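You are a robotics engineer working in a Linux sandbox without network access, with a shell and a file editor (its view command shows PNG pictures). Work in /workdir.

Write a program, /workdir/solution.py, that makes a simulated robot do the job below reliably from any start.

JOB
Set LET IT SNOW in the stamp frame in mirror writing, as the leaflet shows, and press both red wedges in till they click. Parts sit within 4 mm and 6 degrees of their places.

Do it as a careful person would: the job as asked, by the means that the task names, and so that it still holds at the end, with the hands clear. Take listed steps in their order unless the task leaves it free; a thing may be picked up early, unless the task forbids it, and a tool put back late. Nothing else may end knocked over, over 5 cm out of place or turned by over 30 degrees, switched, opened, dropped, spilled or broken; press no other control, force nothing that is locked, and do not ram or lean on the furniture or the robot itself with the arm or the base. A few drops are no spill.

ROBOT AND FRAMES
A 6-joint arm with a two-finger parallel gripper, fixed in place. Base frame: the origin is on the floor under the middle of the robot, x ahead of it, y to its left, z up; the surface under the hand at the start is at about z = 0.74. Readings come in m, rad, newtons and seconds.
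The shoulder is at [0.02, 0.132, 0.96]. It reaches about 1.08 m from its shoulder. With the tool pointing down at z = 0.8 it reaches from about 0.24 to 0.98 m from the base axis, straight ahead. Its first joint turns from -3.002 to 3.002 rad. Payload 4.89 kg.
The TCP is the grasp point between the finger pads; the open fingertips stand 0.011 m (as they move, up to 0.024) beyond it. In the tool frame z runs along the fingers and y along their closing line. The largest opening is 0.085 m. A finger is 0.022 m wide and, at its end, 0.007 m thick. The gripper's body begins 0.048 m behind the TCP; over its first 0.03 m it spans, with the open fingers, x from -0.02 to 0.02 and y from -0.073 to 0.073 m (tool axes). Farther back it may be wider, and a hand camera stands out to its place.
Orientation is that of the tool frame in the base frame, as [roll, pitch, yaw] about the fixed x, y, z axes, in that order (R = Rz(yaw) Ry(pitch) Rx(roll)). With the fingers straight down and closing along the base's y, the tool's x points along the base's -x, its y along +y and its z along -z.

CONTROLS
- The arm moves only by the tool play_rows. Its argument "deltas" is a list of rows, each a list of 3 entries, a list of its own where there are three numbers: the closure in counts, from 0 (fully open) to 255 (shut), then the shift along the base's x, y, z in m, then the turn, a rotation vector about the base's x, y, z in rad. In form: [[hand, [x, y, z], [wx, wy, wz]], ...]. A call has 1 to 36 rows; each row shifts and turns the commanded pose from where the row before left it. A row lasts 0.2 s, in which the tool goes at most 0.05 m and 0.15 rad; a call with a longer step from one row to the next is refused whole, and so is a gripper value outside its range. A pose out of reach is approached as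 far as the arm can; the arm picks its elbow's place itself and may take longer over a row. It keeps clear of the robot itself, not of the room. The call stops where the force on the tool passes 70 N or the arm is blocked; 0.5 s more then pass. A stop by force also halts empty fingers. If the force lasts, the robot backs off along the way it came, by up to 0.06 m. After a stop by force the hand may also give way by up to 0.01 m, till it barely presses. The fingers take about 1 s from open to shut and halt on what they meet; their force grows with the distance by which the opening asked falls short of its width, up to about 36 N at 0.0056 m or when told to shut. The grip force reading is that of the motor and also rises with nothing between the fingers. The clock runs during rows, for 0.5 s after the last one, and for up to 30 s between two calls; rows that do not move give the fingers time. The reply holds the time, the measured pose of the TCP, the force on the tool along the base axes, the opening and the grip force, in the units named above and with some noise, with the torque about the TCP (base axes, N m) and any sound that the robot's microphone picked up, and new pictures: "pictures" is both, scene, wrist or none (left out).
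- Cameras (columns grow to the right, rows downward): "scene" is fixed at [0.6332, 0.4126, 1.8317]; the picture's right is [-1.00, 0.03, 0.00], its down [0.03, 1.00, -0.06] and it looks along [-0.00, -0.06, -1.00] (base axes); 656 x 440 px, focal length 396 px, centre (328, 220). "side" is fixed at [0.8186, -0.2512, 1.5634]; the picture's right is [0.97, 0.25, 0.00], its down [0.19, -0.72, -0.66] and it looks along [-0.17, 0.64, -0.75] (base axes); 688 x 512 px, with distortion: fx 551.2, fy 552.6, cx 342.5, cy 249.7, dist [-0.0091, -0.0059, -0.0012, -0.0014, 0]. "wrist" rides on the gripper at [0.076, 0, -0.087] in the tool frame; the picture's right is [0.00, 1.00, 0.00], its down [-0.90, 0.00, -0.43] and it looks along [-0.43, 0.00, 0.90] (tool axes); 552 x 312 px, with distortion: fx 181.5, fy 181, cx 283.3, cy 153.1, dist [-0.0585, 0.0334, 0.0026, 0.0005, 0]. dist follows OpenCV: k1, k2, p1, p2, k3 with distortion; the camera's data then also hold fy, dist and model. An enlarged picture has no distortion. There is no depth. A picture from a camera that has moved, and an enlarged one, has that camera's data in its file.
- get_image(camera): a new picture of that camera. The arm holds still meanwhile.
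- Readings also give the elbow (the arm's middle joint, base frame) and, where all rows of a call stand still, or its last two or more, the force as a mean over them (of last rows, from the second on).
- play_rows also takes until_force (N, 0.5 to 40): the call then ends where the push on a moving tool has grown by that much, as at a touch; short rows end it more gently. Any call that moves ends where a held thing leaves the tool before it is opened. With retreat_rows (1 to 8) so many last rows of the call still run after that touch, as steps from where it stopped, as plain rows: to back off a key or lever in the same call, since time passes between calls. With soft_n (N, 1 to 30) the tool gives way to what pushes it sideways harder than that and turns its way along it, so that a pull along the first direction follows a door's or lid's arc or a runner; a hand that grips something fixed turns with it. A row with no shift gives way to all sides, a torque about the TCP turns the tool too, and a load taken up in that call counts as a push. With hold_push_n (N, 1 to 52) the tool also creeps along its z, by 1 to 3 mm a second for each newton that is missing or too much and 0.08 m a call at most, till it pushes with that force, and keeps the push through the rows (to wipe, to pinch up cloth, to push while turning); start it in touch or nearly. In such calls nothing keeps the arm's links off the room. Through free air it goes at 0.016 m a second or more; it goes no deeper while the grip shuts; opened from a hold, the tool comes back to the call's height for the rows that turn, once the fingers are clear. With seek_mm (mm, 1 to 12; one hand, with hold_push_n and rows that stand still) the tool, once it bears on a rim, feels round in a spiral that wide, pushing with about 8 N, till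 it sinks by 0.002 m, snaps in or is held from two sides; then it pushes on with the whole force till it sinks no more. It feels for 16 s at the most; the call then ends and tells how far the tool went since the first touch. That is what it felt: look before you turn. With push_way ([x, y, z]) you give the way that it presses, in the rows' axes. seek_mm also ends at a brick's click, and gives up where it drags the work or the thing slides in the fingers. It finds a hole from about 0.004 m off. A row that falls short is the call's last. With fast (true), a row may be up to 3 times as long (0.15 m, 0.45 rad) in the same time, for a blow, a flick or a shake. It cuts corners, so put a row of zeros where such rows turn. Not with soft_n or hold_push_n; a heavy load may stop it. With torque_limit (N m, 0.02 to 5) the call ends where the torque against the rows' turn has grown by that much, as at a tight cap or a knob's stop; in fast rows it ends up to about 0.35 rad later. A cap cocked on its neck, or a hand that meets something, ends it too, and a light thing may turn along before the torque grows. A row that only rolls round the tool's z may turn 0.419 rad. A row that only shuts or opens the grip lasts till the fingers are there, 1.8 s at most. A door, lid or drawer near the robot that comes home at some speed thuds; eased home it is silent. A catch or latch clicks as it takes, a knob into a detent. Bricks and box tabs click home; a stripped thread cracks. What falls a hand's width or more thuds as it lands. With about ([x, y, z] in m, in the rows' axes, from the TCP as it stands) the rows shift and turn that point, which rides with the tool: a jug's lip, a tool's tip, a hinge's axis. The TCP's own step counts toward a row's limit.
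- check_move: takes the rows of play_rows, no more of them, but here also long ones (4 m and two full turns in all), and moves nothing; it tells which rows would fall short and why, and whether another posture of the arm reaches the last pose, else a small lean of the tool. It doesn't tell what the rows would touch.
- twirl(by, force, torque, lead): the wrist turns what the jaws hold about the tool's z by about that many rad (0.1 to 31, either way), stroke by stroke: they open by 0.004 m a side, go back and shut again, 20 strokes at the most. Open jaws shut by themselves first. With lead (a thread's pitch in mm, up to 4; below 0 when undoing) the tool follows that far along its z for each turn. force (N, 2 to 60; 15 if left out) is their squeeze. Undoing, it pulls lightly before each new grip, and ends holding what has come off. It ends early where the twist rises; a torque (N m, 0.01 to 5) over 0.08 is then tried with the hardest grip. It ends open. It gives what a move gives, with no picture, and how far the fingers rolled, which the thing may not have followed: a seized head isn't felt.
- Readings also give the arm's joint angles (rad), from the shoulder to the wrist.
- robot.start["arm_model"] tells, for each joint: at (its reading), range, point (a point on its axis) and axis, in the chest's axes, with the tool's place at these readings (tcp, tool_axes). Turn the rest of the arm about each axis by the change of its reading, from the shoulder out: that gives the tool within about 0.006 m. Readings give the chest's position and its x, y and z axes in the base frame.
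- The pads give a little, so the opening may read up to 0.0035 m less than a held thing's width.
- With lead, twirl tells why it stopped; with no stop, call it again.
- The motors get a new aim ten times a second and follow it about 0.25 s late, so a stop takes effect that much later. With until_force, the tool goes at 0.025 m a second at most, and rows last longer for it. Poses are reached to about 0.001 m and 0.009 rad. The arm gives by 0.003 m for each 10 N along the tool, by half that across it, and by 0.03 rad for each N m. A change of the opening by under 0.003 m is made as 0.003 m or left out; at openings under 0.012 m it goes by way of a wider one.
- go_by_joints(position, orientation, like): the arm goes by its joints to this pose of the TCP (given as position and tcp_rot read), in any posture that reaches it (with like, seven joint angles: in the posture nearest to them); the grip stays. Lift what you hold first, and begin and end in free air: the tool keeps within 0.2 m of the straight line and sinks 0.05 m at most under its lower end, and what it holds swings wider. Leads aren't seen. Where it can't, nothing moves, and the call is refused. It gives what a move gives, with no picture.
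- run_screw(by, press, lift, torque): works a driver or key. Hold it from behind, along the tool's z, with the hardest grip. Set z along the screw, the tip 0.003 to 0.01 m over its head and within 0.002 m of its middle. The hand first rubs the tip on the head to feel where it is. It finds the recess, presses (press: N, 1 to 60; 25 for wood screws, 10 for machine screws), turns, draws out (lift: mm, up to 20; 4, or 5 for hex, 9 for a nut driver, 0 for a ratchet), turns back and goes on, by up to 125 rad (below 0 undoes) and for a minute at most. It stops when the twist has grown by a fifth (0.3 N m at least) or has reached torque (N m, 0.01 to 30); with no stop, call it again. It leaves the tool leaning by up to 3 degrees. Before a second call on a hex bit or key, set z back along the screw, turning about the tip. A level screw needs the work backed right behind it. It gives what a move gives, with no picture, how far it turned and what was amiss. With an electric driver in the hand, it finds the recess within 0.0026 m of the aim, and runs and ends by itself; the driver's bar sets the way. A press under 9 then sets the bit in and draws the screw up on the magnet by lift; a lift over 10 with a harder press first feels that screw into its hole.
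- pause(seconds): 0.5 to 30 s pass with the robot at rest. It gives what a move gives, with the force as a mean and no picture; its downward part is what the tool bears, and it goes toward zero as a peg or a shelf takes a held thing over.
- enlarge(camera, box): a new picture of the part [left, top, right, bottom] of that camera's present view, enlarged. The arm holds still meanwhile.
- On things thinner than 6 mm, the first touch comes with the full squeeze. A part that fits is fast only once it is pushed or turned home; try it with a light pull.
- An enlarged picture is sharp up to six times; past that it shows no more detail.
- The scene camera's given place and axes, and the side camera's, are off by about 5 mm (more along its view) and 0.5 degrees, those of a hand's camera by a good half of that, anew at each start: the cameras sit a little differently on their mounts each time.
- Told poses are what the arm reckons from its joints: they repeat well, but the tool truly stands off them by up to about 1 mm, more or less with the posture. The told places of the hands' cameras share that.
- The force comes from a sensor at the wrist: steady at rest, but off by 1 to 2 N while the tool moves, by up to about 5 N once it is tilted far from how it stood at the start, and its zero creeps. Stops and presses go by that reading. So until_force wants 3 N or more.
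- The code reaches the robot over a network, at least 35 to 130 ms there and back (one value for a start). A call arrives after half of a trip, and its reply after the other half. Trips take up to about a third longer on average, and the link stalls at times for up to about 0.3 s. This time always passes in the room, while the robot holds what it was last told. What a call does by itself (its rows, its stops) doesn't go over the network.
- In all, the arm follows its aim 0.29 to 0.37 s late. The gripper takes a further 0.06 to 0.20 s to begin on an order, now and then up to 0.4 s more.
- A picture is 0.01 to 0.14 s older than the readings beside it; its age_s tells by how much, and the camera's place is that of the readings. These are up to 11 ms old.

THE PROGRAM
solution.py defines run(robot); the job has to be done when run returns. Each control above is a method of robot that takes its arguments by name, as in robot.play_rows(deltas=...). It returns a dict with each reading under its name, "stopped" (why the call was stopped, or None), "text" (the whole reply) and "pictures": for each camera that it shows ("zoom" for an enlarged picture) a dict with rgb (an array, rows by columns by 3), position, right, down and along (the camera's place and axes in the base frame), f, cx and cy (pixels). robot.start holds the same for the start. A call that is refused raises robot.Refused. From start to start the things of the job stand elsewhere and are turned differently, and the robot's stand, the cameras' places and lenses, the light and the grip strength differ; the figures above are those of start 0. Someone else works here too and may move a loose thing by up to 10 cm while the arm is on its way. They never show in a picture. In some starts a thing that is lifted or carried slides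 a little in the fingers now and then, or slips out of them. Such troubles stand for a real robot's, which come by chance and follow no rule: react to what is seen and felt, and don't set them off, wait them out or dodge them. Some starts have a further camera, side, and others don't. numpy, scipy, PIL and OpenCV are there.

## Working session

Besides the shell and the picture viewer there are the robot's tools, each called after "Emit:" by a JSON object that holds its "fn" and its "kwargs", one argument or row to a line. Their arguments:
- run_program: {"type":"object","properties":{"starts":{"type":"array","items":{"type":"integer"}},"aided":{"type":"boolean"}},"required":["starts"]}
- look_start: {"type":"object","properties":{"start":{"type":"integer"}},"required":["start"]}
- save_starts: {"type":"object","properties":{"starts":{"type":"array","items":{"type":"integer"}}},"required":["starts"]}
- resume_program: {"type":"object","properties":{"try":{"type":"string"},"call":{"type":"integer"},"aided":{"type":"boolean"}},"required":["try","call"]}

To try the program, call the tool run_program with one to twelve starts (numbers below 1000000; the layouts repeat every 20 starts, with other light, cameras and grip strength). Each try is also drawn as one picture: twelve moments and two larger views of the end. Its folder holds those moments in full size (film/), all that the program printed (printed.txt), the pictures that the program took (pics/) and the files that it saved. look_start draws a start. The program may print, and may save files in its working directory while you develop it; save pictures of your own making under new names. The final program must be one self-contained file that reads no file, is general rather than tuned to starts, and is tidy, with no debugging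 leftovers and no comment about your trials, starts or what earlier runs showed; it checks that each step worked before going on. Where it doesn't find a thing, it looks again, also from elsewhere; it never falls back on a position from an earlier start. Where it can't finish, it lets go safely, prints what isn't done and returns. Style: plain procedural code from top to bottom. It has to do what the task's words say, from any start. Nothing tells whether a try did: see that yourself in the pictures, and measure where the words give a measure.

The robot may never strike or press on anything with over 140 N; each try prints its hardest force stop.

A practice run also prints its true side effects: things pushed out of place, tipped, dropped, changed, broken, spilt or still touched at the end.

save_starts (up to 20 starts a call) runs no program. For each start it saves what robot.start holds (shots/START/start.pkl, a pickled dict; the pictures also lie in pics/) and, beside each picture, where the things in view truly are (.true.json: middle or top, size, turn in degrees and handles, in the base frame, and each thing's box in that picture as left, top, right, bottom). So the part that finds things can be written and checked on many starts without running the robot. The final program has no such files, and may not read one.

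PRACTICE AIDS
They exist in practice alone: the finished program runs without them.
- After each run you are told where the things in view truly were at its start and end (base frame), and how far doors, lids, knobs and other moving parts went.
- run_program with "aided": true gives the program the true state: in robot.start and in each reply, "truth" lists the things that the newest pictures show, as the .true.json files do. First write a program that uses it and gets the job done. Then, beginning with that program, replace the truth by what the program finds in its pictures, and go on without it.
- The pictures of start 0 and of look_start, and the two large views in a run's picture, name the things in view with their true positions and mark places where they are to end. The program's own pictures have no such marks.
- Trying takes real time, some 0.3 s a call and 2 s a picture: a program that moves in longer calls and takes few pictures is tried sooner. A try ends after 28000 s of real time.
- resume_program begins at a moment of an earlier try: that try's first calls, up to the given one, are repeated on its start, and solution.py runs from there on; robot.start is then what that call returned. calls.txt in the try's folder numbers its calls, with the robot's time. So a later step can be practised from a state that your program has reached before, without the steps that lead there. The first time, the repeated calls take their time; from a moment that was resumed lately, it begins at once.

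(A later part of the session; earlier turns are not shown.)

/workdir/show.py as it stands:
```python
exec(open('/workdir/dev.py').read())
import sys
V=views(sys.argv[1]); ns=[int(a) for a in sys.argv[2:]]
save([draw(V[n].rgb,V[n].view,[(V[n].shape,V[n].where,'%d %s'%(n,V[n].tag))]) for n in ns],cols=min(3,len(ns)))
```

Emit:
{"fn": "run_program", "kwargs": {
  "starts": [44,57,58,59,40,41],
  "aided": true
}}

```text
start 44: the program ran to its end; ended at 1369 s after 976 calls; force stops 0; side effects: none; picture: runs/023_start44/film.png
truly, at the start (base frame, m): stamp frame middle [0.641, 0.465, 0.749], turned -100.0 degrees; letter l stamp middle [0.388, 0.678, 0.759], turned 102.0 degrees; letter e stamp middle [0.831, 0.15, 0.759], turned -154.0 degrees; letter t stamp middle [0.487, 0.599, 0.759], turned -125.0 degrees; blank spacer middle [0.752, 0.198, 0.757], turned 137.0 degrees; letter i stamp middle [0.788, 0.256, 0.759], turned -38.0 degrees; letter t stamp middle [0.42, 0.719, 0.759], turned -3.0 degrees; snowflake stamp middle [0.496, 0.657, 0.759], turned 71.0 degrees; letter s stamp middle [0.731, 0.29, 0.759], turned -109.0 degrees; letter n stamp middle [0.332, 0.64, 0.759], turned 154.0 degrees; letter o stamp middle [0.782, 0.325, 0.759], turned -45.0 degrees; letter w stamp middle [0.449, 0.673, 0.759], turned 134.0 degrees; snowflake stamp middle [0.689, 0.249, 0.759], turned -177.0 degrees; spacing bar middle [0.48, 0.737, 0.752], turned -43.0 degrees; spacing bar middle [0.895, 0.301, 0.752], turned -48.0 degrees; locking wedge middle [0.555, 0.657, 0.757], turned 47.0 degrees
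truly, at the end (base frame, m): stamp frame middle [0.642, 0.465, 0.749], turned -100.0 degrees; letter l stamp middle [0.673, 0.398, 0.76], turned -100.0 degrees; letter e stamp middle [0.677, 0.421, 0.76], turned -100.0 degrees; letter t stamp middle [0.681, 0.445, 0.76], turned -100.0 degrees; blank spacer middle [0.685, 0.469, 0.758], turned -100.0 degrees; letter i stamp middle [0.689, 0.492, 0.76], turned 80.0 degrees; letter t stamp middle [0.693, 0.518, 0.76], turned -100.0 degrees; snowflake stamp middle [0.646, 0.525, 0.76], turned 80.0 degrees; letter s stamp middle [0.629, 0.429, 0.76], turned 80.0 degrees; letter n stamp middle [0.633, 0.453, 0.76], turned -100.0 degrees; letter o stamp middle [0.637, 0.477, 0.76], turned 80.0 degrees; letter w stamp middle [0.641, 0.5, 0.76], turned -100.0 degrees; snowflake stamp middle [0.625, 0.406, 0.76], turned -100.0 degrees; spacing bar middle [0.612, 0.47, 0.754], turned -100.0 degrees; spacing bar middle [0.659, 0.462, 0.754], turned 80.0 degrees; locking wedge middle [0.588, 0.437, 0.759], turned 81.0 degrees
Setback: let fall.
Setback: the arm did not get where it was sent (None).
Setback: let fall.
Setback: let fall.
Setback: the arm did not get where it was sent (None).
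Setback: let fall.
solution.py:1514: UserWarning: Gimbal lock detected. Setting third angle to zero since it is not possible to uniquely determine all angles.
  if after: after(r,b,*a,**k)
Setback: the stamp did not come to lie between the fingers.
Setback: the arm did not get where it was sent (None).
Setback: let fall.
Setback: the O is not where it was seen.
Setback: the arm did not get where it was sent (None).
Setback: not every part sits in its place.
Setback: there is no room to grip the bar.
Setback: the arm did not get where it was sent (None).
Setback: there is no room to grip the bar.
Setback: there is no room to grip the bar.
Setback: the arm did not get where it was sent (None).
Setback: there is no room to grip the bar.
Setback: there is no room to grip the bar.
Setback: the arm did not get where it was sent (None).
Not done: the bar is not in its place; a wedge has not clicked; a wedge has not clicked.

start 57: the program ran to its end; ended at 1596 s after 1075 calls; force stops 0; side effects: none; picture: runs/023_start57/film.png
truly, at the start (base frame, m): stamp frame middle [0.571, 0.415, 0.749], turned -45.0 degrees; letter l stamp middle [0.361, 0.523, 0.759], turned 31.0 degrees; letter e stamp middle [0.874, 0.206, 0.759], turned -159.0 degrees; letter t stamp middle [0.444, 0.567, 0.759], turned -80.0 degrees; blank spacer middle [0.783, 0.122, 0.757], turned -112.0 degrees; letter i stamp middle [0.766, 0.239, 0.759], turned 52.0 degrees; letter t stamp middle [0.298, 0.639, 0.759], turned -72.0 degrees; snowflake stamp middle [0.428, 0.641, 0.759], turned 89.0 degrees; letter s stamp middle [0.805, 0.183, 0.759], turned 1.0 degrees; letter n stamp middle [0.444, 0.495, 0.759], turned -48.0 degrees; letter o stamp middle [0.834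, 0.243, 0.759], turned -74.0 degrees; letter w stamp middle [0.374, 0.589, 0.759], turned 32.0 degrees; snowflake stamp middle [0.684, 0.285, 0.759], turned -6.0 degrees; spacing bar middle [0.453, 0.677, 0.752], turned -45.0 degrees; spacing bar middle [0.851, 0.301, 0.752], turned -40.0 degrees; locking wedge middle [0.512, 0.558, 0.753], turned 49.0 degrees
truly, at the end (base frame, m): stamp frame middle [0.571, 0.415, 0.749], turned -45.0 degrees; letter l stamp middle [0.644, 0.401, 0.76], turned -45.0 degrees; letter e stamp middle [0.627, 0.418, 0.76], turned -45.0 degrees; letter t stamp middle [0.609, 0.435, 0.76], turned -45.0 degrees; blank spacer middle [0.592, 0.452, 0.758], turned 135.0 degrees; letter i stamp middle [0.575, 0.469, 0.76], turned -45.0 degrees; letter t stamp middle [0.557, 0.487, 0.76], turned -45.0 degrees; snowflake stamp middle [0.523, 0.453, 0.76], turned -45.0 degrees; letter s stamp middle [0.593, 0.384, 0.76], turned -45.0 degrees; letter n stamp middle [0.575, 0.402, 0.76], turned -45.0 degrees; letter o stamp middle [0.557, 0.419, 0.76], turned -45.0 degrees; letter w stamp middle [0.54, 0.436, 0.76], turned -45.0 degrees; snowflake stamp middle [0.61, 0.367, 0.76], turned -45.0 degrees; spacing bar middle [0.584, 0.427, 0.754], turned 135.0 degrees; spacing bar middle [0.549, 0.393, 0.754], turned -45.0 degrees; locking wedge middle [0.562, 0.355, 0.759], turned -45.0 degrees
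Setback: let fall.
Setback: the arm did not get where it was sent (None).
Setback: let fall.
Setback: let fall.
Setback: the arm did not get where it was sent (None).
Setback: let fall.
Setback: let fall.
Setback: the arm did not get where it was sent (None).
Setback: not every part sits in its place.
Setback: there is no room to grip the bar.
Setback: the arm did not get where it was sent (None).
Setback: there is no room to grip the bar.
Setback: there is no room to grip the bar.
Setback: the arm did not get where it was sent (None).
Setback: there is no room to grip the bar.
Setback: there is no room to grip the bar.
Setback: the arm did not get where it was sent (None).
Setback: there is no room to grip the bar.
Setback: there is no room to grip the bar.
Setback: the arm did not get where it was sent (None).
Not done: the bar is not in its place; a wedge has not clicked; a wedge has not clicked.

start 58: the program ran to its end; ended at 1568 s after 1049 calls; force stops 0; side effects: none; picture: runs/023_start58/film.png
truly, at the start (base frame, m): stamp frame middle [0.671, 0.417, 0.749], turned -137.0 degrees; letter l stamp middle [0.531, 0.583, 0.759], turned 0.0 degrees; letter e stamp middle [0.83, 0.076, 0.759], turned -109.0 degrees; letter t stamp middle [0.436, 0.717, 0.759], turned -131.0 degrees; blank spacer middle [0.803, 0.129, 0.757], turned -79.0 degrees; letter i stamp middle [0.841, 0.182, 0.759], turned 54.0 degrees; letter t stamp middle [0.426, 0.578, 0.759], turned 175.0 degrees; snowflake stamp middle [0.587, 0.53, 0.754], turned 157.0 degrees; letter s stamp middle [0.877, 0.138, 0.759], turned 52.0 degrees; letter n stamp middle [0.466, 0.499, 0.759], turned 59.0 degrees; letter o stamp middle [0.788, 0.276, 0.759], turned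 -38.0 degrees; letter w stamp middle [0.372, 0.632, 0.759], turned 162.0 degrees; snowflake stamp middle [0.696, 0.194, 0.759], turned 135.0 degrees; spacing bar middle [0.505, 0.652, 0.752], turned 66.0 degrees; spacing bar middle [0.903, 0.264, 0.752], turned -42.0 degrees; locking wedge middle [0.552, 0.479, 0.748], turned 64.0 degrees
truly, at the end (base frame, m): stamp frame middle [0.671, 0.417, 0.749], turned -137.0 degrees; letter l stamp middle [0.655, 0.345, 0.76], turned -137.0 degrees; letter e stamp middle [0.673, 0.361, 0.76], turned -137.0 degrees; letter t stamp middle [0.744, 0.428, 0.76], turned -137.0 degrees; blank spacer middle [0.708, 0.394, 0.758], turned 43.0 degrees; letter i stamp middle [0.726, 0.411, 0.76], turned 43.0 degrees; letter t stamp middle [0.69, 0.378, 0.76], turned -137.0 degrees; snowflake stamp middle [0.622, 0.38, 0.76], turned -137.0 degrees; letter s stamp middle [0.64, 0.396, 0.76], turned 43.0 degrees; letter n stamp middle [0.657, 0.412, 0.76], turned 43.0 degrees; letter o stamp middle [0.675, 0.429, 0.76], turned 43.0 degrees; letter w stamp middle [0.692, 0.445, 0.76], turned -137.0 degrees; snowflake stamp middle [0.711, 0.463, 0.76], turned -137.0 degrees; spacing bar middle [0.651, 0.439, 0.754], turned 43.0 degrees; spacing bar middle [0.683, 0.404, 0.754], turned 43.0 degrees; locking wedge middle [0.612, 0.428, 0.759], turned -137.0 degrees
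Setback: the L did not come to lie between the fingers.
Setback: the arm did not get where it was sent (None).
Setback: let fall.
Setback: let fall.
Setback: the arm did not get where it was sent (None).
Setback: let fall.
solution.py:1514: UserWarning: Gimbal lock detected. Setting third angle to zero since it is not possible to uniquely determine all angles.
  if after: after(r,b,*a,**k)
Setback: let fall.
Setback: the arm did not get where it was sent (None).
Setback: let fall.
Setback: not every part sits in its place.
Setback: the arm did not get where it was sent (None).
Setback: there is no room to grip the bar.
Setback: there is no room to grip the bar.
Setback: the arm did not get where it was sent (None).
Setback: there is no room to grip the bar.
Setback: there is no room to grip the bar.
Setback: the arm did not get where it was sent (None).
Setback: there is no room to grip the bar.
Setback: there is no room to grip the bar.
Setback: the arm did not get where it was sent (None).
Not done: the bar is not in its place; a wedge has not clicked; a wedge has not clicked.

start 59: the program ran to its end; ended at 1197 s after 790 calls; force stops 0; side effects: none; picture: runs/023_start59/film.png
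truly, at the start (base frame, m): stamp frame middle [0.676, 0.357, 0.749], turned -28.0 degrees; letter l stamp middle [0.445, 0.517, 0.759], turned 81.0 degrees; letter e stamp middle [0.92, 0.097, 0.759], turned -41.0 degrees; letter t stamp middle [0.448, 0.585, 0.759], turned 99.0 degrees; blank spacer middle [0.84, 0.106, 0.757], turned -104.0 degrees; letter i stamp middle [0.869, 0.147, 0.759], turned -43.0 degrees; letter t stamp middle [0.383, 0.536, 0.759], turned -47.0 degrees; snowflake stamp middle [0.555, 0.467, 0.759], turned -80.0 degrees; letter s stamp middle [0.863, 0.038, 0.759], turned -46.0 degrees; letter n stamp middle [0.487, 0.436, 0.759], turned -46.0 degrees; letter o stamp middle [0.852, 0.197, 0.759], turned -179.0 degrees; letter w stamp middle [0.525, 0.54, 0.759], turned 119.0 degrees; snowflake stamp middle [0.811, 0.163, 0.759], turned 100.0 degrees; spacing bar middle [0.523, 0.609, 0.752], turned -44.0 degrees; spacing bar middle [0.931, 0.182, 0.752], turned -44.0 degrees; locking wedge middle [0.508, 0.496, 0.753], turned -64.0 degrees
truly, at the end (base frame, m): stamp frame middle [0.676, 0.357, 0.749], turned -28.0 degrees; letter l stamp middle [0.75, 0.366, 0.76], turned -28.0 degrees; letter e stamp middle [0.729, 0.377, 0.76], turned -28.0 degrees; letter t stamp middle [0.707, 0.389, 0.76], turned -28.0 degrees; blank spacer middle [0.686, 0.4, 0.758], turned 152.0 degrees; letter i stamp middle [0.665, 0.411, 0.76], turned -28.0 degrees; letter t stamp middle [0.642, 0.423, 0.76], turned -28.0 degrees; snowflake stamp middle [0.728, 0.324, 0.76], turned -28.0 degrees; letter s stamp middle [0.706, 0.335, 0.76], turned -28.0 degrees; letter n stamp middle [0.685, 0.346, 0.76], turned -28.0 degrees; letter o stamp middle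 [0.664, 0.357, 0.76], turned 153.0 degrees; letter w stamp middle [0.631, 0.362, 0.761], turned -38.0 degrees; snowflake stamp middle [0.811, 0.163, 0.759], turned 100.0 degrees; spacing bar middle [0.684, 0.374, 0.754], turned -28.0 degrees; spacing bar middle [0.931, 0.182, 0.752], turned -44.0 degrees; locking wedge middle [0.508, 0.496, 0.753], turned -64.0 degrees
Setback: the T is not where it was seen.
Setback: the arm did not get where it was sent (None).
Setback: let fall.
Setback: let fall.
Setback: the arm did not get where it was sent (None).
Setback: the stamp did not come to lie between the fingers.
Setback: the stamp did not come to lie between the fingers.
Setback: the arm did not get where it was sent (None).
Setback: the stamp did not come to lie between the fingers.
Setback: the stamp did not come to lie between the fingers.
Setback: the arm did not get where it was sent (None).
Setback: the W did not come to lie between the fingers.
Setback: the W did not come to lie between the fingers.
Setback: the arm did not get where it was sent (None).
Setback: the stamp did not come to lie between the fingers.
Setback: the W did not come to lie between the fingers.
Setback: the arm did not get where it was sent (None).
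Setback: the W did not come to lie between the fingers.
Setback: the W did not come to lie between the fingers.
Setback: the arm did not get where it was sent (None).
Not done: the W is not in its place; the snowflake is not in its place; the bar is not in its place; the wedge is not in its place; the wedge is not in its place; a wedge has not clicked; a wedge has not clicked.

start 40: the program ran to its end; ended at 1494 s after 1173 calls; force stops 0; side effects: none; picture: runs/023_start40/film.png
truly, at the start (base frame, m): stamp frame middle [0.642, 0.411, 0.749], turned 132.0 degrees; letter l stamp middle [0.482, 0.471, 0.759], turned -106.0 degrees; letter e stamp middle [0.843, 0.279, 0.759], turned -177.0 degrees; letter t stamp middle [0.371, 0.577, 0.759], turned 4.0 degrees; blank spacer middle [0.829, 0.205, 0.757], turned -161.0 degrees; letter i stamp middle [0.837, 0.407, 0.754], turned -48.0 degrees; letter t stamp middle [0.407, 0.611, 0.759], turned -127.0 degrees; snowflake stamp middle [0.534, 0.573, 0.759], turned -37.0 degrees; letter s stamp middle [0.871, 0.1, 0.759], turned -69.0 degrees; letter n stamp middle [0.438, 0.659, 0.759], turned -150.0 degrees; letter o stamp middle [0.823, 0.138, 0.759], turned 11.0 degrees; letter w stamp middle [0.454, 0.59, 0.759], turned -134.0 degrees; snowflake stamp middle [0.894, 0.146, 0.759], turned -152.0 degrees; spacing bar middle [0.51, 0.722, 0.752], turned 139.0 degrees; spacing bar middle [0.948, 0.258, 0.752], turned -44.0 degrees; locking wedge middle [0.617, 0.625, 0.753], turned -51.0 degrees
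truly, at the end (base frame, m): stamp frame middle [0.642, 0.411, 0.749], turned 132.0 degrees; letter l stamp middle [0.57, 0.428, 0.76], turned 132.0 degrees; letter e stamp middle [0.586, 0.41, 0.76], turned 132.0 degrees; letter t stamp middle [0.65, 0.338, 0.76], turned 132.0 degrees; blank spacer middle [0.618, 0.375, 0.758], turned 132.0 degrees; letter i stamp middle [0.634, 0.357, 0.76], turned -48.0 degrees; letter t stamp middle [0.602, 0.392, 0.76], turned 132.0 degrees; snowflake stamp middle [0.606, 0.46, 0.76], turned -48.0 degrees; letter s stamp middle [0.622, 0.442, 0.76], turned -48.0 degrees; letter n stamp middle [0.638, 0.425, 0.76], turned 132.0 degrees; letter o stamp middle [0.654, 0.407, 0.76], turned -48.0 degrees; letter w stamp middle [0.67, 0.389, 0.76], turned 132.0 degrees; snowflake stamp middle [0.687, 0.369, 0.76], turned 132.0 degrees; spacing bar middle [0.666, 0.432, 0.754], turned -48.0 degrees; spacing bar middle [0.628, 0.399, 0.754], turned -48.0 degrees; locking wedge middle [0.703, 0.416, 0.759], turned 132.0 degrees
Setback: let fall.
Setback: the arm did not get where it was sent (None).
Setback: let fall.
Setback: let fall.
Setback: the arm did not get where it was sent (None).
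Setback: let fall.
Setback: let fall.
Setback: the arm did not get where it was sent (None).
Setback: the bar slipped out of the fingers.
Setback: not every part sits in its place.
Setback: the arm did not get where it was sent (None).
Setback: there is no room to grip the bar.
Setback: the bar did not come to lie between the fingers.
Setback: the arm did not get where it was sent (None).
Setback: there is no room to grip the bar.
Setback: there is no room to grip the bar.
Setback: the arm did not get where it was sent (None).
Setback: there is no room to grip the bar.
Setback: there is no room to grip the bar.
Setback: the arm did not get where it was sent (None).
Not done: the bar is not in its place; a wedge has not clicked; a wedge has not clicked.

start 41: the program ran to its end; ended at 2198 s after 1278 calls; force stops 0; side effects: none; picture: runs/023_start41/film.png
truly, at the start (base frame, m): stamp frame middle [0.612, -0.171, 0.749], turned -62.0 degrees; letter l stamp middle [0.547, 0.06, 0.759], turned 11.0 degrees; letter e stamp middle [0.526, -0.384, 0.759], turned 175.0 degrees; letter t stamp middle [0.632, 0.178, 0.759], turned 84.0 degrees; blank spacer middle [0.639, -0.33, 0.757], turned -131.0 degrees; letter i stamp middle [0.559, -0.524, 0.759], turned -101.0 degrees; letter t stamp middle [0.578, 0.172, 0.759], turned 144.0 degrees; snowflake stamp middle [0.504, 0.086, 0.759], turned 89.0 degrees; letter s stamp middle [0.538, -0.48, 0.759], turned -102.0 degrees; letter n stamp middle [0.523, 0.161, 0.759], turned -106.0 degrees; letter o stamp middle [0.581, -0.369, 0.759], turned 62.0 degrees; letter w stamp middle [0.653, 0.129, 0.759], turned 76.0 degrees; snowflake stamp middle [0.52, -0.326, 0.759], turned -88.0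 degrees; spacing bar middle [0.699, 0.124, 0.752], turned -92.0 degrees; spacing bar middle [0.699, -0.453, 0.752], turned -90.0 degrees; locking wedge middle [0.565, 0.11, 0.753], turned -36.0 degrees
truly, at the end (base frame, m): stamp frame middle [0.612, -0.171, 0.749], turned -62.0 degrees; letter l stamp middle [0.677, -0.206, 0.76], turned -62.0 degrees; letter e stamp middle [0.666, -0.184, 0.76], turned -62.0 degrees; letter t stamp middle [0.655, -0.163, 0.76], turned -62.0 degrees; blank spacer middle [0.644, -0.142, 0.758], turned -62.0 degrees; letter i stamp middle [0.632, -0.121, 0.76], turned -62.0 degrees; letter t stamp middle [0.621, -0.099, 0.76], turned -62.0 degrees; snowflake stamp middle [0.578, -0.121, 0.76], turned 118.0 degrees; letter s stamp middle [0.624, -0.207, 0.76], turned -62.0 degrees; letter n stamp middle [0.612, -0.186, 0.76], turned 118.0 degrees; letter o stamp middle [0.601, -0.165, 0.76], turned 118.0 degrees; letter w stamp middle [0.59, -0.143, 0.76], turned -62.0 degrees; snowflake stamp middle [0.635, -0.228, 0.76], turned -62.0 degrees; spacing bar middle [0.627, -0.163, 0.754], turned 118.0 degrees; spacing bar middle [0.451, -0.185, 0.748], turned -30.0 degrees; locking wedge middle [0.565, 0.11, 0.753], turned -36.0 degrees
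Setback: let fall.
Setback: the N did not come to lie between the fingers.
Setback: let fall.
Setback: let fall.
Setback: there is no room to grip the bar.
Setback: there is no room to grip the bar.
Setback: there is no room to grip the bar.
Setback: there is no room to grip the bar.
Setback: there is no room to grip the bar.
Setback: there is no room to grip the bar.
Setback: there is no room to grip the bar.
Setback: there is no room to grip the bar.
Setback: there is no room to grip the bar.
Setback: there is no room to grip the bar.
Setback: there is no room to grip the bar.
Setback: there is no room to grip the bar.
Setback: there is no room to grip the bar.
Setback: there is no room to grip the bar.
Setback: there is no room to grip the bar.
Setback: there is no room to grip the bar.
Not done: the bar is not in its place; the bar is not in its place; the wedge is not in its place; the wedge is not in its place; a wedge has not clicked; a wedge has not clicked.
```

```bash
cd /workdir; grep -m1 -B2 -A0 "did not get where" runs/023_start44/trace.txt | cut -c1-330; for s in 44 57 58 40 41; do grep -m3 " seat bar.*False" runs/023_start$s/trace.txt | cut -c1-110; done; grep -h "^.*review" runs/023_start44/trace.txt | sed -n '2p;6p' | cut -c1-260
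```

```text
grip_force: 0.1
joint angles: [0.665, -0.
  86.1 !! move Setback the arm did not get where it was sent (None) #27
 757.9  seat bar #235 0.38/0.38 False bar [-0.2 -0.5 0.0 | 0.0 0.0 0.1] vs spacing bar d=[-0.5  0.3 -0.4] yaw 
 914.4  seat bar #283 0.44/0.44 False bar [-0.1 0.2 0.0 | 0.0 0.0 0.2] vs spacing bar d=[ 0.3  0.2 -0.4] yaw 0
 918.7  seat bar #288 0.45/0.42 False bar [0.3 0.3 0.0 | 0.0 0.0 -0.1] vs spacing bar d=[ 0.2 -0.1 -0.4] yaw 0
1207.1  seat bar #298 0.00/0.00 False bar [0.0 0.0 0.0 | 0.0 0.0 -0.0] vs spacing bar d=[-2.1  0.7 -0.8] yaw 0
1211.7  seat bar #309 0.00/0.00 False bar [0.0 0.0 0.0 | 0.0 0.0 0.0] vs spacing bar d=[-1.9  1.3 -0.8] yaw 0.
1217.6  seat bar #311 0.00/0.00 False bar [-0.0 0.0 0.0 | 0.0 0.0 -0.0] vs spacing bar d=[-1.9  0.9 -0.8] yaw 
 681.5  seat bar #187 0.39/0.38 False bar [0.6 -0.0 0.0 | 0.0 0.0 0.0] vs spacing bar d=[-0.2 -0.  -0.5] yaw 0
 686.7  seat bar #191 0.46/0.37 False bar [1.0 0.2 0.0 | 0.0 0.0 -0.0] vs spacing bar d=[-0.1 -0.7 -0.5] yaw 0
1248.9  seat bar #324 0.00/0.00 False bar [0.0 0.0 0.0 | 0.0 0.0 -0.0] vs spacing bar d=[ 0.3  0.2 -0.5] yaw -
1133.4  seat bar #376 0.00/0.00 False bar [-0.3 -1.2 0.0 | 0.0 0.0 -0.0] vs spacing bar d=[2.2 0.7 0. ] yaw -0
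1138.1  seat bar #387 0.00/0.00 False bar [-0.0 0.0 0.0 | 0.0 0.0 0.0] vs spacing bar d=[0.9 0.4 0. ] yaw -0.1
1144.2  seat bar #391 0.00/0.00 False bar [0.0 0.0 0.0 | 0.0 0.0 -0.0] vs spacing bar d=[1.6 0.4 0. ] yaw -0.0
1127.0  seat bar #272 0.00/0.00 False bar [0.0 0.0 0.0 | 0.0 0.0 -0.0] vs spacing bar d=[ 0.1  0.2 -0.5] yaw -
1132.5  seat bar #280 0.00/0.00 False bar [-0.0 -0.0 0.0 | 0.0 0.0 0.0] vs spacing bar d=[ 0.5 -0.1 -0.5] yaw 
1138.7  seat bar #282 0.00/0.00 False bar [0.0 0.0 0.0 | 0.0 0.0 -0.0] vs spacing bar d=[ 0.3  0.  -0.5] yaw -
 152.1 review  []
 761.9 review L#229:0.99 E#230:1.00 T#231:1.00 bl#232:0.99 I#233:1.00 T#234:0.99 sn#236:0.87 ba#238:0.62  []
```

```bash
cd /workdir && grep -m1 -B12 "did not get where" runs/023_start44/trace.txt | cut -c1-150 | head -11; python3 show.py 023_start44 235 238 283 288; grep -n " seat bar" runs/023_start44/trace.txt | cut -c1-60 | head -9
```

```text
  72.2   feel False short [ 0.8 -0.9  0.5] F [ 0.1  0.2 -0.3] tips [-168.9 -284.4   12.3]
  73.9  picked w 24.0 [-0.2, -0.1, -0.2]
  81.8 DROP L [35.3 6.6 54.2 | -0.3 0.2 21.4]
  81.8 !! fill Setback let fall #27
  86.1   play False {} None clock: 86.1
position: [0.2249, 0.2984, 0.9557]
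tcp_rot: [-3.136, 0.004, -2.478]
wrist_force: [-0.2, -0.5, -0.4]
moment: [0.08, -0.02, -0.01]
grip_width: 0.036
grip_force: 0.1
204: 683.0  seat bar #202 0.79/0.79 True bar [-0.2 0.1 0.0 |
229: 757.9  seat bar #235 0.38/0.38 False bar [-0.2 -0.5 0.0
281: 914.4  seat bar #283 0.44/0.44 False bar [-0.1 0.2 0.0 
283: 918.7  seat bar #288 0.45/0.42 False bar [0.3 0.3 0.0 |
332:1055.9  seat bar #306 0.77/0.77 True bar [-0.5 0.3 0.0 |
354:1105.8  seat bar #322 0.00/0.00 False bar [0.0 -0.0 0.0 
357:1110.4  seat bar #333 0.00/0.00 False bar [0.0 0.0 0.0 |
359:1116.4  seat bar #336 0.00/0.00 False bar [0.0 0.0 0.0 |
366:1136.3  seat bar #364 0.00/0.00 False bar [-0.0 0.0 0.0 
```

View /workdir/pics/a.png

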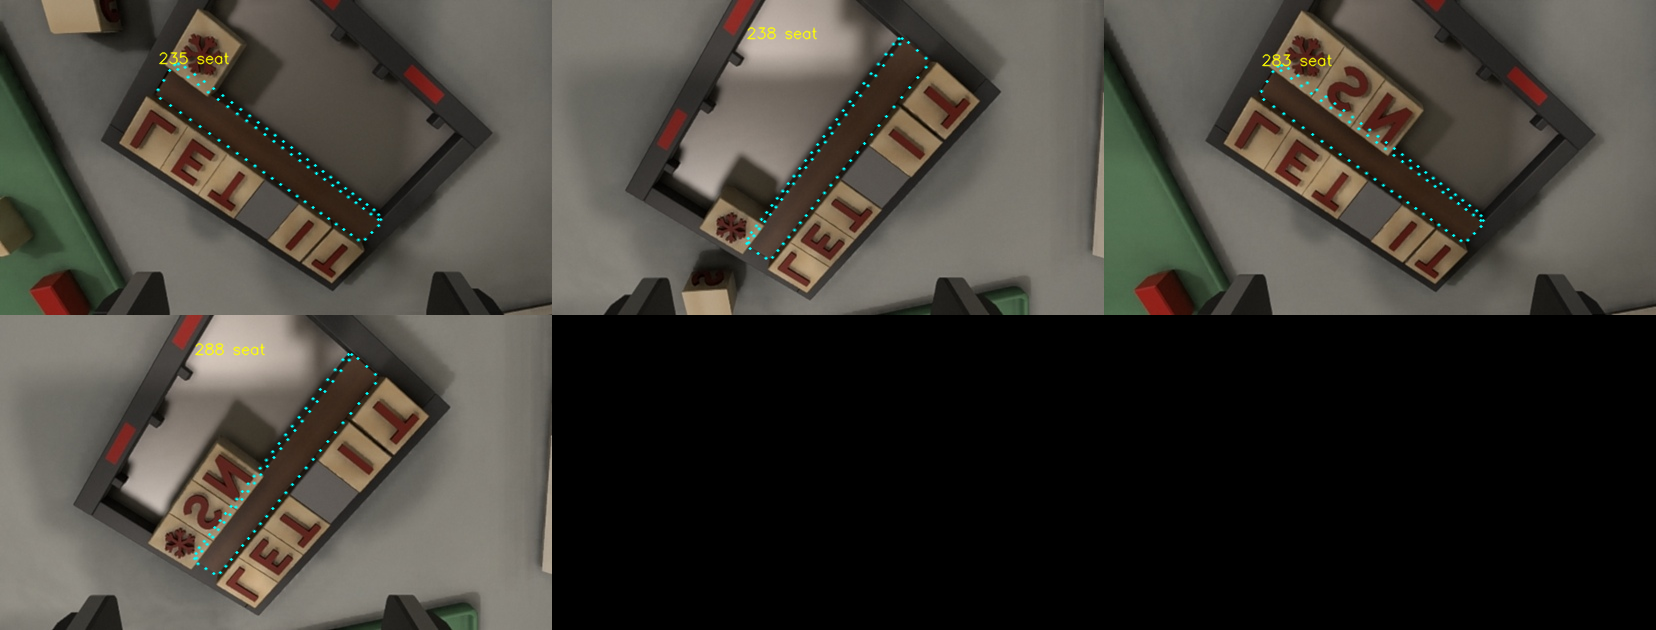

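```bash
cd /workdir && for s in 58 41 44; do echo "-- $s"; grep -m1 -B5 -A3 "did not come" runs/023_start$s/trace.txt | cut -c1-170; done; echo; grep -n "DROP\|STRAY\|did not come\| inspect.*stamp 0" runs/023_start59/trace.txt | cut -c1-150 | head -24
```

```text
-- 58
  53.5 == fill L [61.2 42.0 12.5 | 0.0 0.0 0.0]
  53.5  plan 0.1s grip [0.0 0.0 25.7 | -180.0 0.0 -90.0] cost 0.7 w 24 room 9.7 wrist -0.9 seat
  67.9  inspect #27 L 0.98 [530.7 583.3 757.3 | 0.0 0.0 0.1] moved [0.6 1.3 0. ] vs letter l stamp d=[-0.3  0.3 -1.7] yaw 0.1
  67.9  plan 0.1s grip [0.0 0.0 25.7 | -180.0 0.0 -90.0] cost 0.7 w 24 room 9.8 wrist -0.9 seat
  75.4   feel False short [0.4 0.3 0. ] F [-0.1 -0.1  0. ] tips [ -11.3 -217.7   12.8]
  79.2 !! pick Setback the L did not come to lie between the fingers #27
  84.5   play False {} None clock: 84.5
position: [0.2198, 0.3048, 0.9556]
tcp_rot: [-3.14, 0.003, -2.426]
-- 41
 409.5  plan 0.6s grip [0.0 -0.0 28.2 | -90.0 0.0 180.0] cost 0.7 w 25 room 7.4 wrist 0.1 STAGE
 439.6  STRAY2 3.0s stamp N 0.73 [579.9 -165.7 760.8 | -90.8 -0.0 142.9] vs letter n stamp d=[ 0.9  1.3 -0.2] yaw -0.1
 439.6  inspect #90 N 0.00 [579.9 -165.7 760.8 | -90.8 -0.0 142.9] moved [ 0.   0.1 -0.2] vs letter n stamp d=[ 0.9  1.3 -0.2] yaw -0.1
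 439.6  plan 0.6s grip [0.0 -0.0 28.2 | 90.0 0.0 0.0] cost 0.7 w 25 room 6.9 wrist 0.1 STAGE
 453.3   feel False short [-0.4  0.6  0.1] F [0.1 0.  0.8] tips [-19.  -25.9  18.7]
 456.7 !! pick Setback the N did not come to lie between the fingers #90
 467.8 sight [611.4 -170.7 746.0 | 0.0 0.0 -62.2] [134.5 142.1 135.7] vs stamp frame d=[-0.6  0.3 -3. ] yaw -0.2
 467.8  frame #101 0.89 d [0.0 -0.3 0.0 | 0.0 0.0 0.0]
 497.0  STRAY3 3.1s stamp L 0.26 [619.6 -208.6 781.7 | 64.8 -8.8 120.6] vs letter s stamp d=[-3.4 -1.6 21.7] yaw 2.6
-- 44
 429.5  plan 1.8s grip [0.0 0.0 25.2 | -90.0 -90.0 0.0] cost 0.7 w 25 room 7.4 wrist -0.1 STAGE
 445.2  STRAY3 3.1s stamp stamp 0.82 [820.6 471.8 751.8 | -179.5 -88.7 119.5] vs letter i stamp d=[ 0.6 -1.2 -0.2] yaw 11.5
 445.2  inspect #155 stamp 0.00 [820.6 471.8 751.8 | -179.5 -88.7 119.5] moved [ 0.2  0.6 -0.3] vs letter i stamp d=[ 0.6 -1.2 -0.2] yaw 11.5
 445.2  plan 1.9s grip [0.0 0.0 25.2 | -90.0 90.0 0.0] cost 0.7 w 25 room 7.8 wrist -0.1 STAGE
 460.6   feel False short [ 0.4 -0.5  0.1] F [ 0.3 -1.   0.2] tips [-37.3 176.3   6.6]
 463.8 !! pick Setback the stamp did not come to lie between the fingers #155
 470.1   play False {} None clock: 470.1
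position: [0.2243, 0.2989, 0.9573]
tcp_rot: [-3.136, 0.0, -2.471]

71: 228.4  STRAY1 3.2s stamp L 0.30 [435.7 537.0 764.7 | 18.0 -6.1 130.3] vs letter t stamp d=[-4.3 -2.   5.7] yaw -0.7
142: 401.7 DROP N [-59.8 -11.6 54.3 | -0.2 -0.1 -6.5]
151: 448.7  STRAY2 3.1s stamp stamp 0.77 [578.0 405.4 752.1 | 163.6 88.9 -52.6] vs letter n stamp d=[ 1.  -0.6  0.1] yaw 85.4
152: 448.7  inspect #128 stamp 0.00 [578.0 405.4 752.1 | 163.6 88.9 -52.6] moved [ 0.  -0.2 -0.1] vs letter n stamp d=[ 1.  -0.6  0.1] yaw 85.4
187: 551.8 DROP W [-36.4 -8.4 54.7 | 0.0 0.1 -0.0]
202: 597.2  STRAY3 3.0s stamp stamp 0.66 [625.4 354.7 761.1 | -90.8 0.1 143.5] vs letter w stamp d=[1.4 0.7 0.1] yaw 0.5
203: 597.2  inspect #162 stamp 0.00 [625.4 354.7 761.1 | -90.8 0.1 143.5] moved [ 0.5  0.1 -0.1] vs letter w stamp d=[1.4 0.7 0.1] yaw 0.5
206: 612.5 !! pick Setback the stamp did not come to lie between the fingers #162
211: 658.1  STRAY4 3.0s stamp stamp 0.62 [626.0 355.3 760.8 | -91.0 -0.1 143.5] vs letter w stamp d=[ 1.   1.3 -0.2] yaw -0.5
212: 658.1  inspect #186 stamp 0.00 [626.0 355.3 760.8 | -91.0 -0.1 143.5] moved [ 1.2  1.2 -0.4] vs letter w stamp d=[ 1.   1.3 -0.2] yaw -0.5
215: 678.4 !! pick Setback the stamp did not come to lie between the fingers #186
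229: 726.5  STRAY5 3.1s stamp stamp 0.69 [626.8 356.5 760.7 | -90.7 0.0 143.2] vs letter w stamp d=[ 0.8  1.5 -0.3] yaw 0.2
230: 726.5  inspect #210 stamp 0.00 [626.8 356.5 760.7 | -90.7 0.0 143.2] moved [ 0.4  0.1 -0.5] vs letter w stamp d=[ 0.8  1.5 -0.3] yaw 0.2
233: 742.0 !! pick Setback the stamp did not come to lie between the fingers #210
238: 789.1  STRAY6 3.1s stamp stamp 0.62 [627.8 357.6 761.1 | 90.8 -0.2 -37.3] vs letter w stamp d=[0.8 0.6 0.1] yaw -0.3
239: 789.1  inspect #234 stamp 0.00 [627.8 357.6 761.1 | 90.8 -0.2 -37.3] moved [ 1.2  1.2 -0.1] vs letter w stamp d=[0.8 0.6 0.1] yaw -0.3
242: 804.9 !! pick Setback the stamp did not come to lie between the fingers #234
256: 849.2  STRAY7 3.0s stamp W 0.68 [628.2 358.1 760.6 | 90.7 0.0 -37.3] vs letter w stamp d=[ 1.2  1.1 -0.4] yaw -0.3
260: 869.4 !! pick Setback the W did not come to lie between the fingers #258
265: 918.4  STRAY8 3.0s stamp W 0.74 [629.1 359.1 760.6 | 90.6 -0.0 -37.7] vs letter w stamp d=[ 1.1  1.1 -0.4] yaw 0.3
269: 933.8 !! pick Setback the W did not come to lie between the fingers #282
283: 977.9  STRAY9 3.0s stamp stamp 0.66 [630.0 360.2 760.7 | -90.9 0.1 142.2] vs letter w stamp d=[ 1.   1.2 -0.3] yaw 0.2
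284: 977.9  inspect #306 stamp 0.00 [630.0 360.2 760.7 | -90.9 0.1 142.2] moved [ 0.8 -0.4 -0.5] vs letter w stamp d=[ 1.   1.2 -0.3] yaw 0.2
287: 997.8 !! pick Setback the stamp did not come to lie between the fingers #306
```

```bash
cd /workdir && grep -m2 "inspect.* L " runs/023_start58/trace.txt | cut -c1-150; grep -h "STRAY\|DROP" runs/023_start{44,57,58,40}/trace.txt | cut -c1-150; grep -n -A14 "DROP" runs/023_start41/trace.txt | grep -v "position\|tcp_rot\|wrist_f\|moment\|grip_" | tail -22 | cut -c1-150
```

```text
  67.9  inspect #27 L 0.98 [530.7 583.3 757.3 | 0.0 0.0 0.1] moved [0.6 1.3 0. ] vs letter l stamp d=[-0.3  0.3 -1.7] yaw 0.1
 111.2  inspect #48 L 0.97 [545.1 652.1 757.3 | 0.0 0.0 -1.3] moved [0.8 1.3 0. ] vs letter l stamp d=[ 0.1  0.1 -1.7] yaw -0.3
  81.8 DROP L [35.3 6.6 54.2 | -0.3 0.2 21.4]
 122.5  STRAY1 3.4s stamp L 0.72 [630.3 447.8 758.5 | 0.1 0.3 -76.5] vs letter l stamp d=[ 0.3 -0.2 -1.5] yaw -0.5
 231.8 DROP T [12.0 40.0 54.0 | -0.1 -0.2 -0.2]
 274.0  STRAY2 3.2s stamp T 0.74 [652.5 466.2 758.8 | -0.1 0.3 -95.3] vs letter t stamp d=[-0.5  0.2 -1.2] yaw -0.3
 292.6 DROP T [130.3 -115.0 53.9 | -0.3 0.3 33.9]
 396.5 DROP I [-21.8 48.9 54.4 | 0.1 -0.3 -7.6]
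 445.2  STRAY3 3.1s stamp stamp 0.82 [820.6 471.8 751.8 | -179.5 -88.7 119.5] vs letter i stamp d=[ 0.6 -1.2 -0.2] yaw 11.5
 511.2  STRAY4 3.0s stamp stamp 0.77 [821.0 471.1 751.6 | -162.7 89.3 -43.0] vs letter i stamp d=[ 0.  -0.9 -0.4] yaw 17.0
 553.5  STRAY5 2.9s stamp I 0.88 [477.5 334.0 751.9 | -159.4 -89.3 -170.9] vs letter i stamp d=[ 1.5  1.  -0.1] yaw -20.9
 724.5 DROP S [85.0 42.1 54.5 | 0.2 0.1 -3.9]
 778.2  STRAY6 3.1s stamp stamp 0.79 [632.5 339.6 752.1 | 178.3 89.3 -61.1] vs letter s stamp d=[ 0.5 -1.4  0.1] yaw 89.9
 885.9  STRAY7 3.2s stamp snowflake 0.08 [818.0 370.1 777.6 | 67.7 -5.9 -135.4] vs letter o stamp d=[-37.   75.1  18.6] yaw 77.6
1176.1  STRAY8 2.9s bar bar 0.71 [661.8 462.2 758.2 | -18.5 -0.2 80.4] vs spacing bar d=[2.8 0.2 4.2] yaw 0.4
1220.8  STRAY9 3.1s bar bar 0.71 [661.5 461.3 758.4 | -18.2 0.5 80.4] vs spacing bar d=[ 2.5 -0.7  4.4] yaw 0.4
1264.6  STRAY10 2.9s bar bar 0.66 [656.7 462.0 760.9 | 16.5 -0.2 80.4] vs spacing bar d=[-2.3 -0.   6.9] yaw 0.4
1308.8  STRAY11 3.1s bar bar 0.70 [660.4 461.1 757.8 | -170.5 -1.1 -99.3] vs spacing bar d=[ 1.4 -0.9  3.8] yaw 0.7
1353.4  STRAY12 3.2s bar bar 0.68 [661.4 462.2 757.9 | -19.9 0.6 80.8] vs spacing bar d=[2.4 0.2 3.9] yaw 0.8
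 104.4 DROP E [35.9 40.7 54.5 | 0.1 -0.3 -0.1]
 147.6 DROP E [36.0 40.4 55.4 | 0.1 -0.2 -0.2]
 191.3  STRAY1 3.1s stamp stamp 0.69 [594.1 449.3 760.1 | 179.6 -0.2 -44.2] vs letter e stamp d=[-0.9  0.3  0.1] yaw 0.8
 254.0  STRAY2 3.0s stamp stamp 0.84 [468.8 255.3 754.0 | 179.8 0.3 -60.5] vs letter e stamp d=[-1.2  0.3  0. ] yaw -0.5
 301.1  STRAY3 3.1s stamp stamp 0.78 [368.6 328.6 754.4 | -90.6 0.3 60.5] vs letter e stamp d=[ 0.6 -0.4 -0.6] yaw -0.5
 375.5 DROP T [-58.1 33.7 55.3 | 0.0 0.2 -12.1]
 413.9  STRAY4 3.2s stamp T 0.84 [531.5 496.3 770.5 | 0.1 0.5 -62.9] vs letter t stamp d=[-1.5  0.3 -1.5] yaw 0.1
 564.4 DROP T [-132.9 22.3 55.3 | -0.1 0.3 -7.2]
 615.3  STRAY5 3.0s stamp T 0.84 [453.9 566.4 756.6 | 167.4 -89.1 142.2] vs letter t stamp d=[-0.1 -0.6 -0.4] yaw -60.8
 782.3 DROP N [11.9 -6.7 54.9 | 0.1 0.2 -0.1]
1026.4  STRAY6 2.2s wedge wedge 0.81 [510.7 558.8 752.1 | -90.0 -0.3 -131.1] vs locking wedge d=[-1.3  0.8 -0.9] yaw -0.1
1074.8  STRAY7 2.2s wedge wedge 0.68 [415.1 367.2 751.5 | -1.3 -0.0 -119.8] vs locking wedge d=[-0.9  0.2 -0.5] yaw 0.2
1168.9  STRAY8 2.2s wedge wedge 0.67 [415.4 367.0 751.5 | 0.6 0.1 59.8] vs spacing bar d=[-133.6  -26.    -2.5] yaw -75.2
1281.5  STRAY9 3.0s bar bar 0.71 [581.3 428.5 762.6 | 4.1 -0.0 135.4] vs spacing bar d=[-2.7  1.5  8.6] yaw 0.4
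1330.8  STRAY10 2.9s bar bar 0.66 [580.0 430.4 765.7 | -79.0 -0.0 -44.5] vs spacing bar d=[-4.   3.4 11.7] yaw 0.5
1379.3  STRAY11 3.3s bar bar 0.67 [580.8 429.2 765.1 | -80.0 -0.1 -44.6] vs spacing bar d=[-3.2  2.2 11.1] yaw 0.4
1430.2  STRAY12 3.1s bar bar 0.68 [580.5 428.7 761.7 | -6.7 0.1 -44.6] vs spacing bar d=[-3.5  1.7  7.7] yaw 0.4
1479.3  STRAY13 3.2s bar bar 0.60 [581.0 429.8 765.2 | 92.7 0.0 -44.5] vs spacing bar d=[-3.   2.8 11.2] yaw 0.5
1530.2  STRAY14 3.1s bar bar 0.69 [578.9 430.7 762.3 | 4.3 -0.1 135.4] vs spacing bar d=[-5.1  3.7  8.3] yaw 0.4
1580.9  STRAY15 3.0s bar bar 0.63 [579.7 430.1 764.0 | -176.3 -0.4 135.5] vs spacing bar d=[-4.3  3.1 10. ] yaw 0.5
 158.8 DROP E [54.0 110.5 55.0 | 0.1 -0.1 5.7]
 214.0  STRAY1 3.1s stamp stamp 0.62 [673.2 295.3 754.8 | -91.3 -0.2 156.0] vs letter e stamp d=[ 0.2  1.3 -0.2] yaw -0.0
 263.9 DROP E [105.0 11.9 54.0 | -0.1 0.1 -5.3]
 304.9  STRAY2 3.0s stamp E 0.81 [572.8 332.7 753.0 | 0.1 -0.0 -109.6] vs letter e stamp d=[-0.2 -0.3 -1. ] yaw 0.4
 582.7 DROP N [25.3 -39.3 54.5 | -0.0 0.1 -177.8]
 630.1  STRAY3 3.2s stamp N 0.65 [582.5 420.3 769.7 | -171.0 89.3 56.1] vs letter n stamp d=[ 0.5  1.3 -0.3] yaw -75.9
 709.7  STRAY4 3.0s stamp N 0.71 [498.0 300.1 751.7 | 147.5 -89.1 -117.5] vs letter n stamp d=[ 1.   1.1 -0.3] yaw 32.5
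 758.8 DROP N [21.9 -3.4 54.5 | 0.2 0.2 172.9]
 803.1  STRAY5 3.2s stamp N 0.88 [646.9 394.2 786.4 | -0.5 0.3 -152.6] vs letter n stamp d=[-0.1  0.2 -0.6] yaw -0.6
 823.6  STRAY6 3.2s stamp N 0.90 [647.0 394.2 786.4 | 0.4 -0.4 27.3] vs letter n stamp d=[ 0.   0.2 -0.6] yaw -0.7
 946.9 DROP W [-3.0 -113.2 53.9 | -0.1 -0.4 -19.2]
1212.0  STRAY7 2.3s wedge wedge 0.66 [497.5 298.8 752.3 | 0.9 -0.2 29.2] vs snowflake stamp d=[-124.5  -81.2   -7.7] yaw -13.8
1324.2  STRAY8 3.0s bar bar 0.55 [684.1 401.6 758.4 | 163.8 1.9 43.8] vs spacing bar d=[ 1.1 -2.4  4.4] yaw 0.8
1368.0  STRAY9 3.0s bar bar 0.66 [685.3 400.9 759.3 | -20.3 -0.2 42.9] vs spacing bar d=[ 2.3 -3.1  5.3] yaw -0.1
1413.7  STRAY10 3.0s bar bar 0.50 [684.8 401.2 758.7 | -14.3 0.1 43.0] vs spacing bar d=[ 1.8 -2.8  4.7] yaw 0.0
1459.8  STRAY11 3.4s bar bar 0.51 [684.5 401.4 759.2 | 163.7 0.9 43.3] vs spacing bar d=[ 1.5 -2.6  5.2] yaw 0.3
1507.9  STRAY12 3.2s bar bar 0.54 [685.1 401.2 758.8 | -17.7 0.3 43.1] vs spacing bar d=[ 2.1 -2.8  4.8] yaw 0.1
1553.5  STRAY13 3.1s bar bar 0.60 [684.4 401.4 757.5 | -17.0 1.7 43.8] vs spacing bar d=[ 1.4 -2.6  3.5] yaw 0.8
 104.9 DROP E [-65.5 2.2 54.0 | -0.2 -0.2 17.9]
 153.8  STRAY1 3.0s stamp stamp 0.76 [746.9 345.1 754.9 | -91.1 0.0 -71.9] vs letter e stamp d=[-0.1  0.1 -0.1] yaw 0.1
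 174.3 DROP stamp [-29.1 118.0 56.7 | -90.6 0.0 163.1]
 222.4  STRAY2 3.1s stamp stamp 0.77 [605.9 318.0 754.8 | -90.7 -0.1 -64.7] vs letter e stamp d=[-1.1  0.  -0.2] yaw 0.3
 244.0 DROP stamp [17.1 195.0 52.7 | -4.5 11.4 -109.1]
 286.3  STRAY3 3.0s stamp stamp 0.72 [486.7 241.5 751.2 | -168.8 -88.8 -85.6] vs letter e stamp d=[ 0.7  1.5 -0.8] yaw 72.4
 307.1  STRAY4 3.0s stamp E 0.84 [486.7 241.7 751.5 | 176.0 88.8 101.7] vs letter e stamp d=[ 0.7  1.7 -0.5] yaw 79.7
 330.7 DROP E [43.9 171.5 53.2 | -42.7 18.8 16.1]
 378.0  STRAY5 3.1s stamp E 0.79 [482.8 298.8 754.4 | -90.8 0.1 135.5] vs letter e stamp d=[ 1.8  1.8 -0.6] yaw -0.5
 399.8 DROP E [-30.2 161.2 52.2 | -9.8 -17.8 -92.0]
 448.2  STRAY6 3.0s stamp E 0.86 [621.3 263.2 752.6 | -171.1 89.2 13.1] vs letter e stamp d=[2.3 1.2 0.6] yaw -73.9
 680.1  STRAY7 3.1s bar bar 0.83 [769.6 345.9 762.3 | 2.1 3.7 -43.4] vs spacing bar d=[ 0.6  0.9 -0.7] yaw 0.6
1006.4  STRAY8 2.2s wedge wedge 0.72 [470.9 290.3 751.9 | -0.5 0.2 -149.9] vs letter t stamp d=[-131.1 -101.7   -8.1] yaw 78.1
1102.7  STRAY9 2.2s wedge wedge 0.73 [471.6 289.5 752.0 | -0.3 0.1 -150.1] vs locking wedge d=[ 0.6  0.5 -0. ] yaw -0.1
1206.6  STRAY10 2.9s bar bar 0.64 [628.9 399.3 755.4 | -175.5 -0.2 132.0] vs spacing bar d=[0.9 0.3 1.4] yaw -0.0
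1256.5  STRAY11 2.8s bar bar 0.62 [665.6 431.0 768.1 | -73.2 -2.1 -47.9] vs spacing bar d=[-0.4  0.  14.1] yaw 0.1
1321.9  STRAY12 3.2s bar bar 0.74 [628.9 399.4 751.6 | 12.2 0.0 131.1] vs spacing bar d=[ 0.9  0.4 -2.4] yaw -0.9
1373.3  STRAY13 3.2s bar bar 0.66 [627.6 398.1 753.2 | 8.8 0.1 132.2] vs spacing bar d=[-0.4 -0.9 -0.8] yaw 0.2
1425.8  STRAY14 3.2s bar bar 0.72 [628.2 398.4 754.4 | -172.2 -0.6 131.9] vs spacing bar d=[ 0.2 -0.6  0.4] yaw -0.1
1477.9  STRAY15 3.2s bar bar 0.65 [665.6 431.5 766.6 | -166.6 -0.7 -47.7] vs spacing bar d=[-0.4 -0.5 12.6] yaw 0.3
187- 866.9   feel False short [-0.4 -0.1 -0.1] F [-0.9 -0.8  1.1] tips [-40.2 -26.6  13.7]
188- 868.7  picked w 30.1 [-0.5, 0.3, 1.2]
189- 871.9  load #194 0.97 d [-0.2  0.1  0.4] [ 0.  -0.9  0. ] vs letter n stamp d=[ 0.2 -0.1 -1.8] yaw -0.1
190- 876.4   feel True short [ 0.5 -0.5 -8. ] F [-0.1  0.   1.2] held [-64.0 -148.0 6.5 | -0.0 0.2 -147.9]
191- 884.1 survey sno:1.00 W:0.99 O:0.95 N:0.92 bar:0.94 wed:1.00 wed:0.80 trays 2 leaflet 1 stage [486.  -69.3 740. ]
192- 897.5  frame #204 0.88 d [-0.1 -0.5 0.0 | 0.0 0.0 -0.1]
--
247:1042.4 DROP bar [0.2 -39.9 49.5 | 0.0 0.1 -179.8]
248-1042.4 !! fill Setback let fall #230
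249-1053.8 sight [611.4 -171.1 746.0 | 0.0 0.0 -62.3] [139.1 146.8 140.2] vs stamp frame d=[-0.6 -0.1 -3. ] yaw -0.3
250-1053.8  frame #241 0.84 d [-0.1 -0.2 0.0 | 0.0 0.0 -0.0]
251-1057.1 survey bar:0.90 wed:1.00 wed:0.80 trays 2 leaflet 1 stage [ 450.2 -183.9  740. ]
252-1057.1  NO PLAN [591.6 -218.3 753.5 | 0.0 0.0 119.9]
253-1082.8  STRAY15 2.9s bar bar 0.89 [590.0 -219.5 760.8 | -1.2 6.4 118.2] vs spacing bar d=[-0.  -0.5 -0.2] yaw 0.2
254-1082.8  inspect #254 bar 0.69 [590.0 -219.5 760.8 | -1.2 6.4 118.2] moved [-1.6 -1.2  7.3] vs spacing bar d=[-0.  -0.5 -0.2] yaw 0.2
255-1082.8  plan 2.5s grip [40.0 0.0 27.6 | 180.0 0.0 0.0] cost 3.4 w 18 room 1.3 wrist 0.4 STAGE
256-1097.5   feel False short [ 0.4  0.2 -0.7] F [ 0.4 -0.2  0.9] tips [ 71.9 -41.1  23.3]
257-1099.5  picked w 18.0 [-0.2, -0.3, 1.1]
258-1102.9  load #255 0.82 d [0.9 0.7 0.7] [ 0.  -0.9  0. ] vs spacing bar d=[-0.6  0.7 -1.3] yaw 0.1
259-1107.3   feel True short [-0.8 -0.1 -8.3] F [ 0.  -0.8  2. ] held [-62.3 -148.6 1.6 | 0.2 0.2 -147.5]
260-1114.8 survey bar:0.93 wed:1.00 wed:0.81 trays 2 leaflet 1 stage [485.8 -69.3 740. ]
261-1127.0  frame #265 0.86 d [0.1 -0.1 0.0 | 0.0 0.0 0.1]
```

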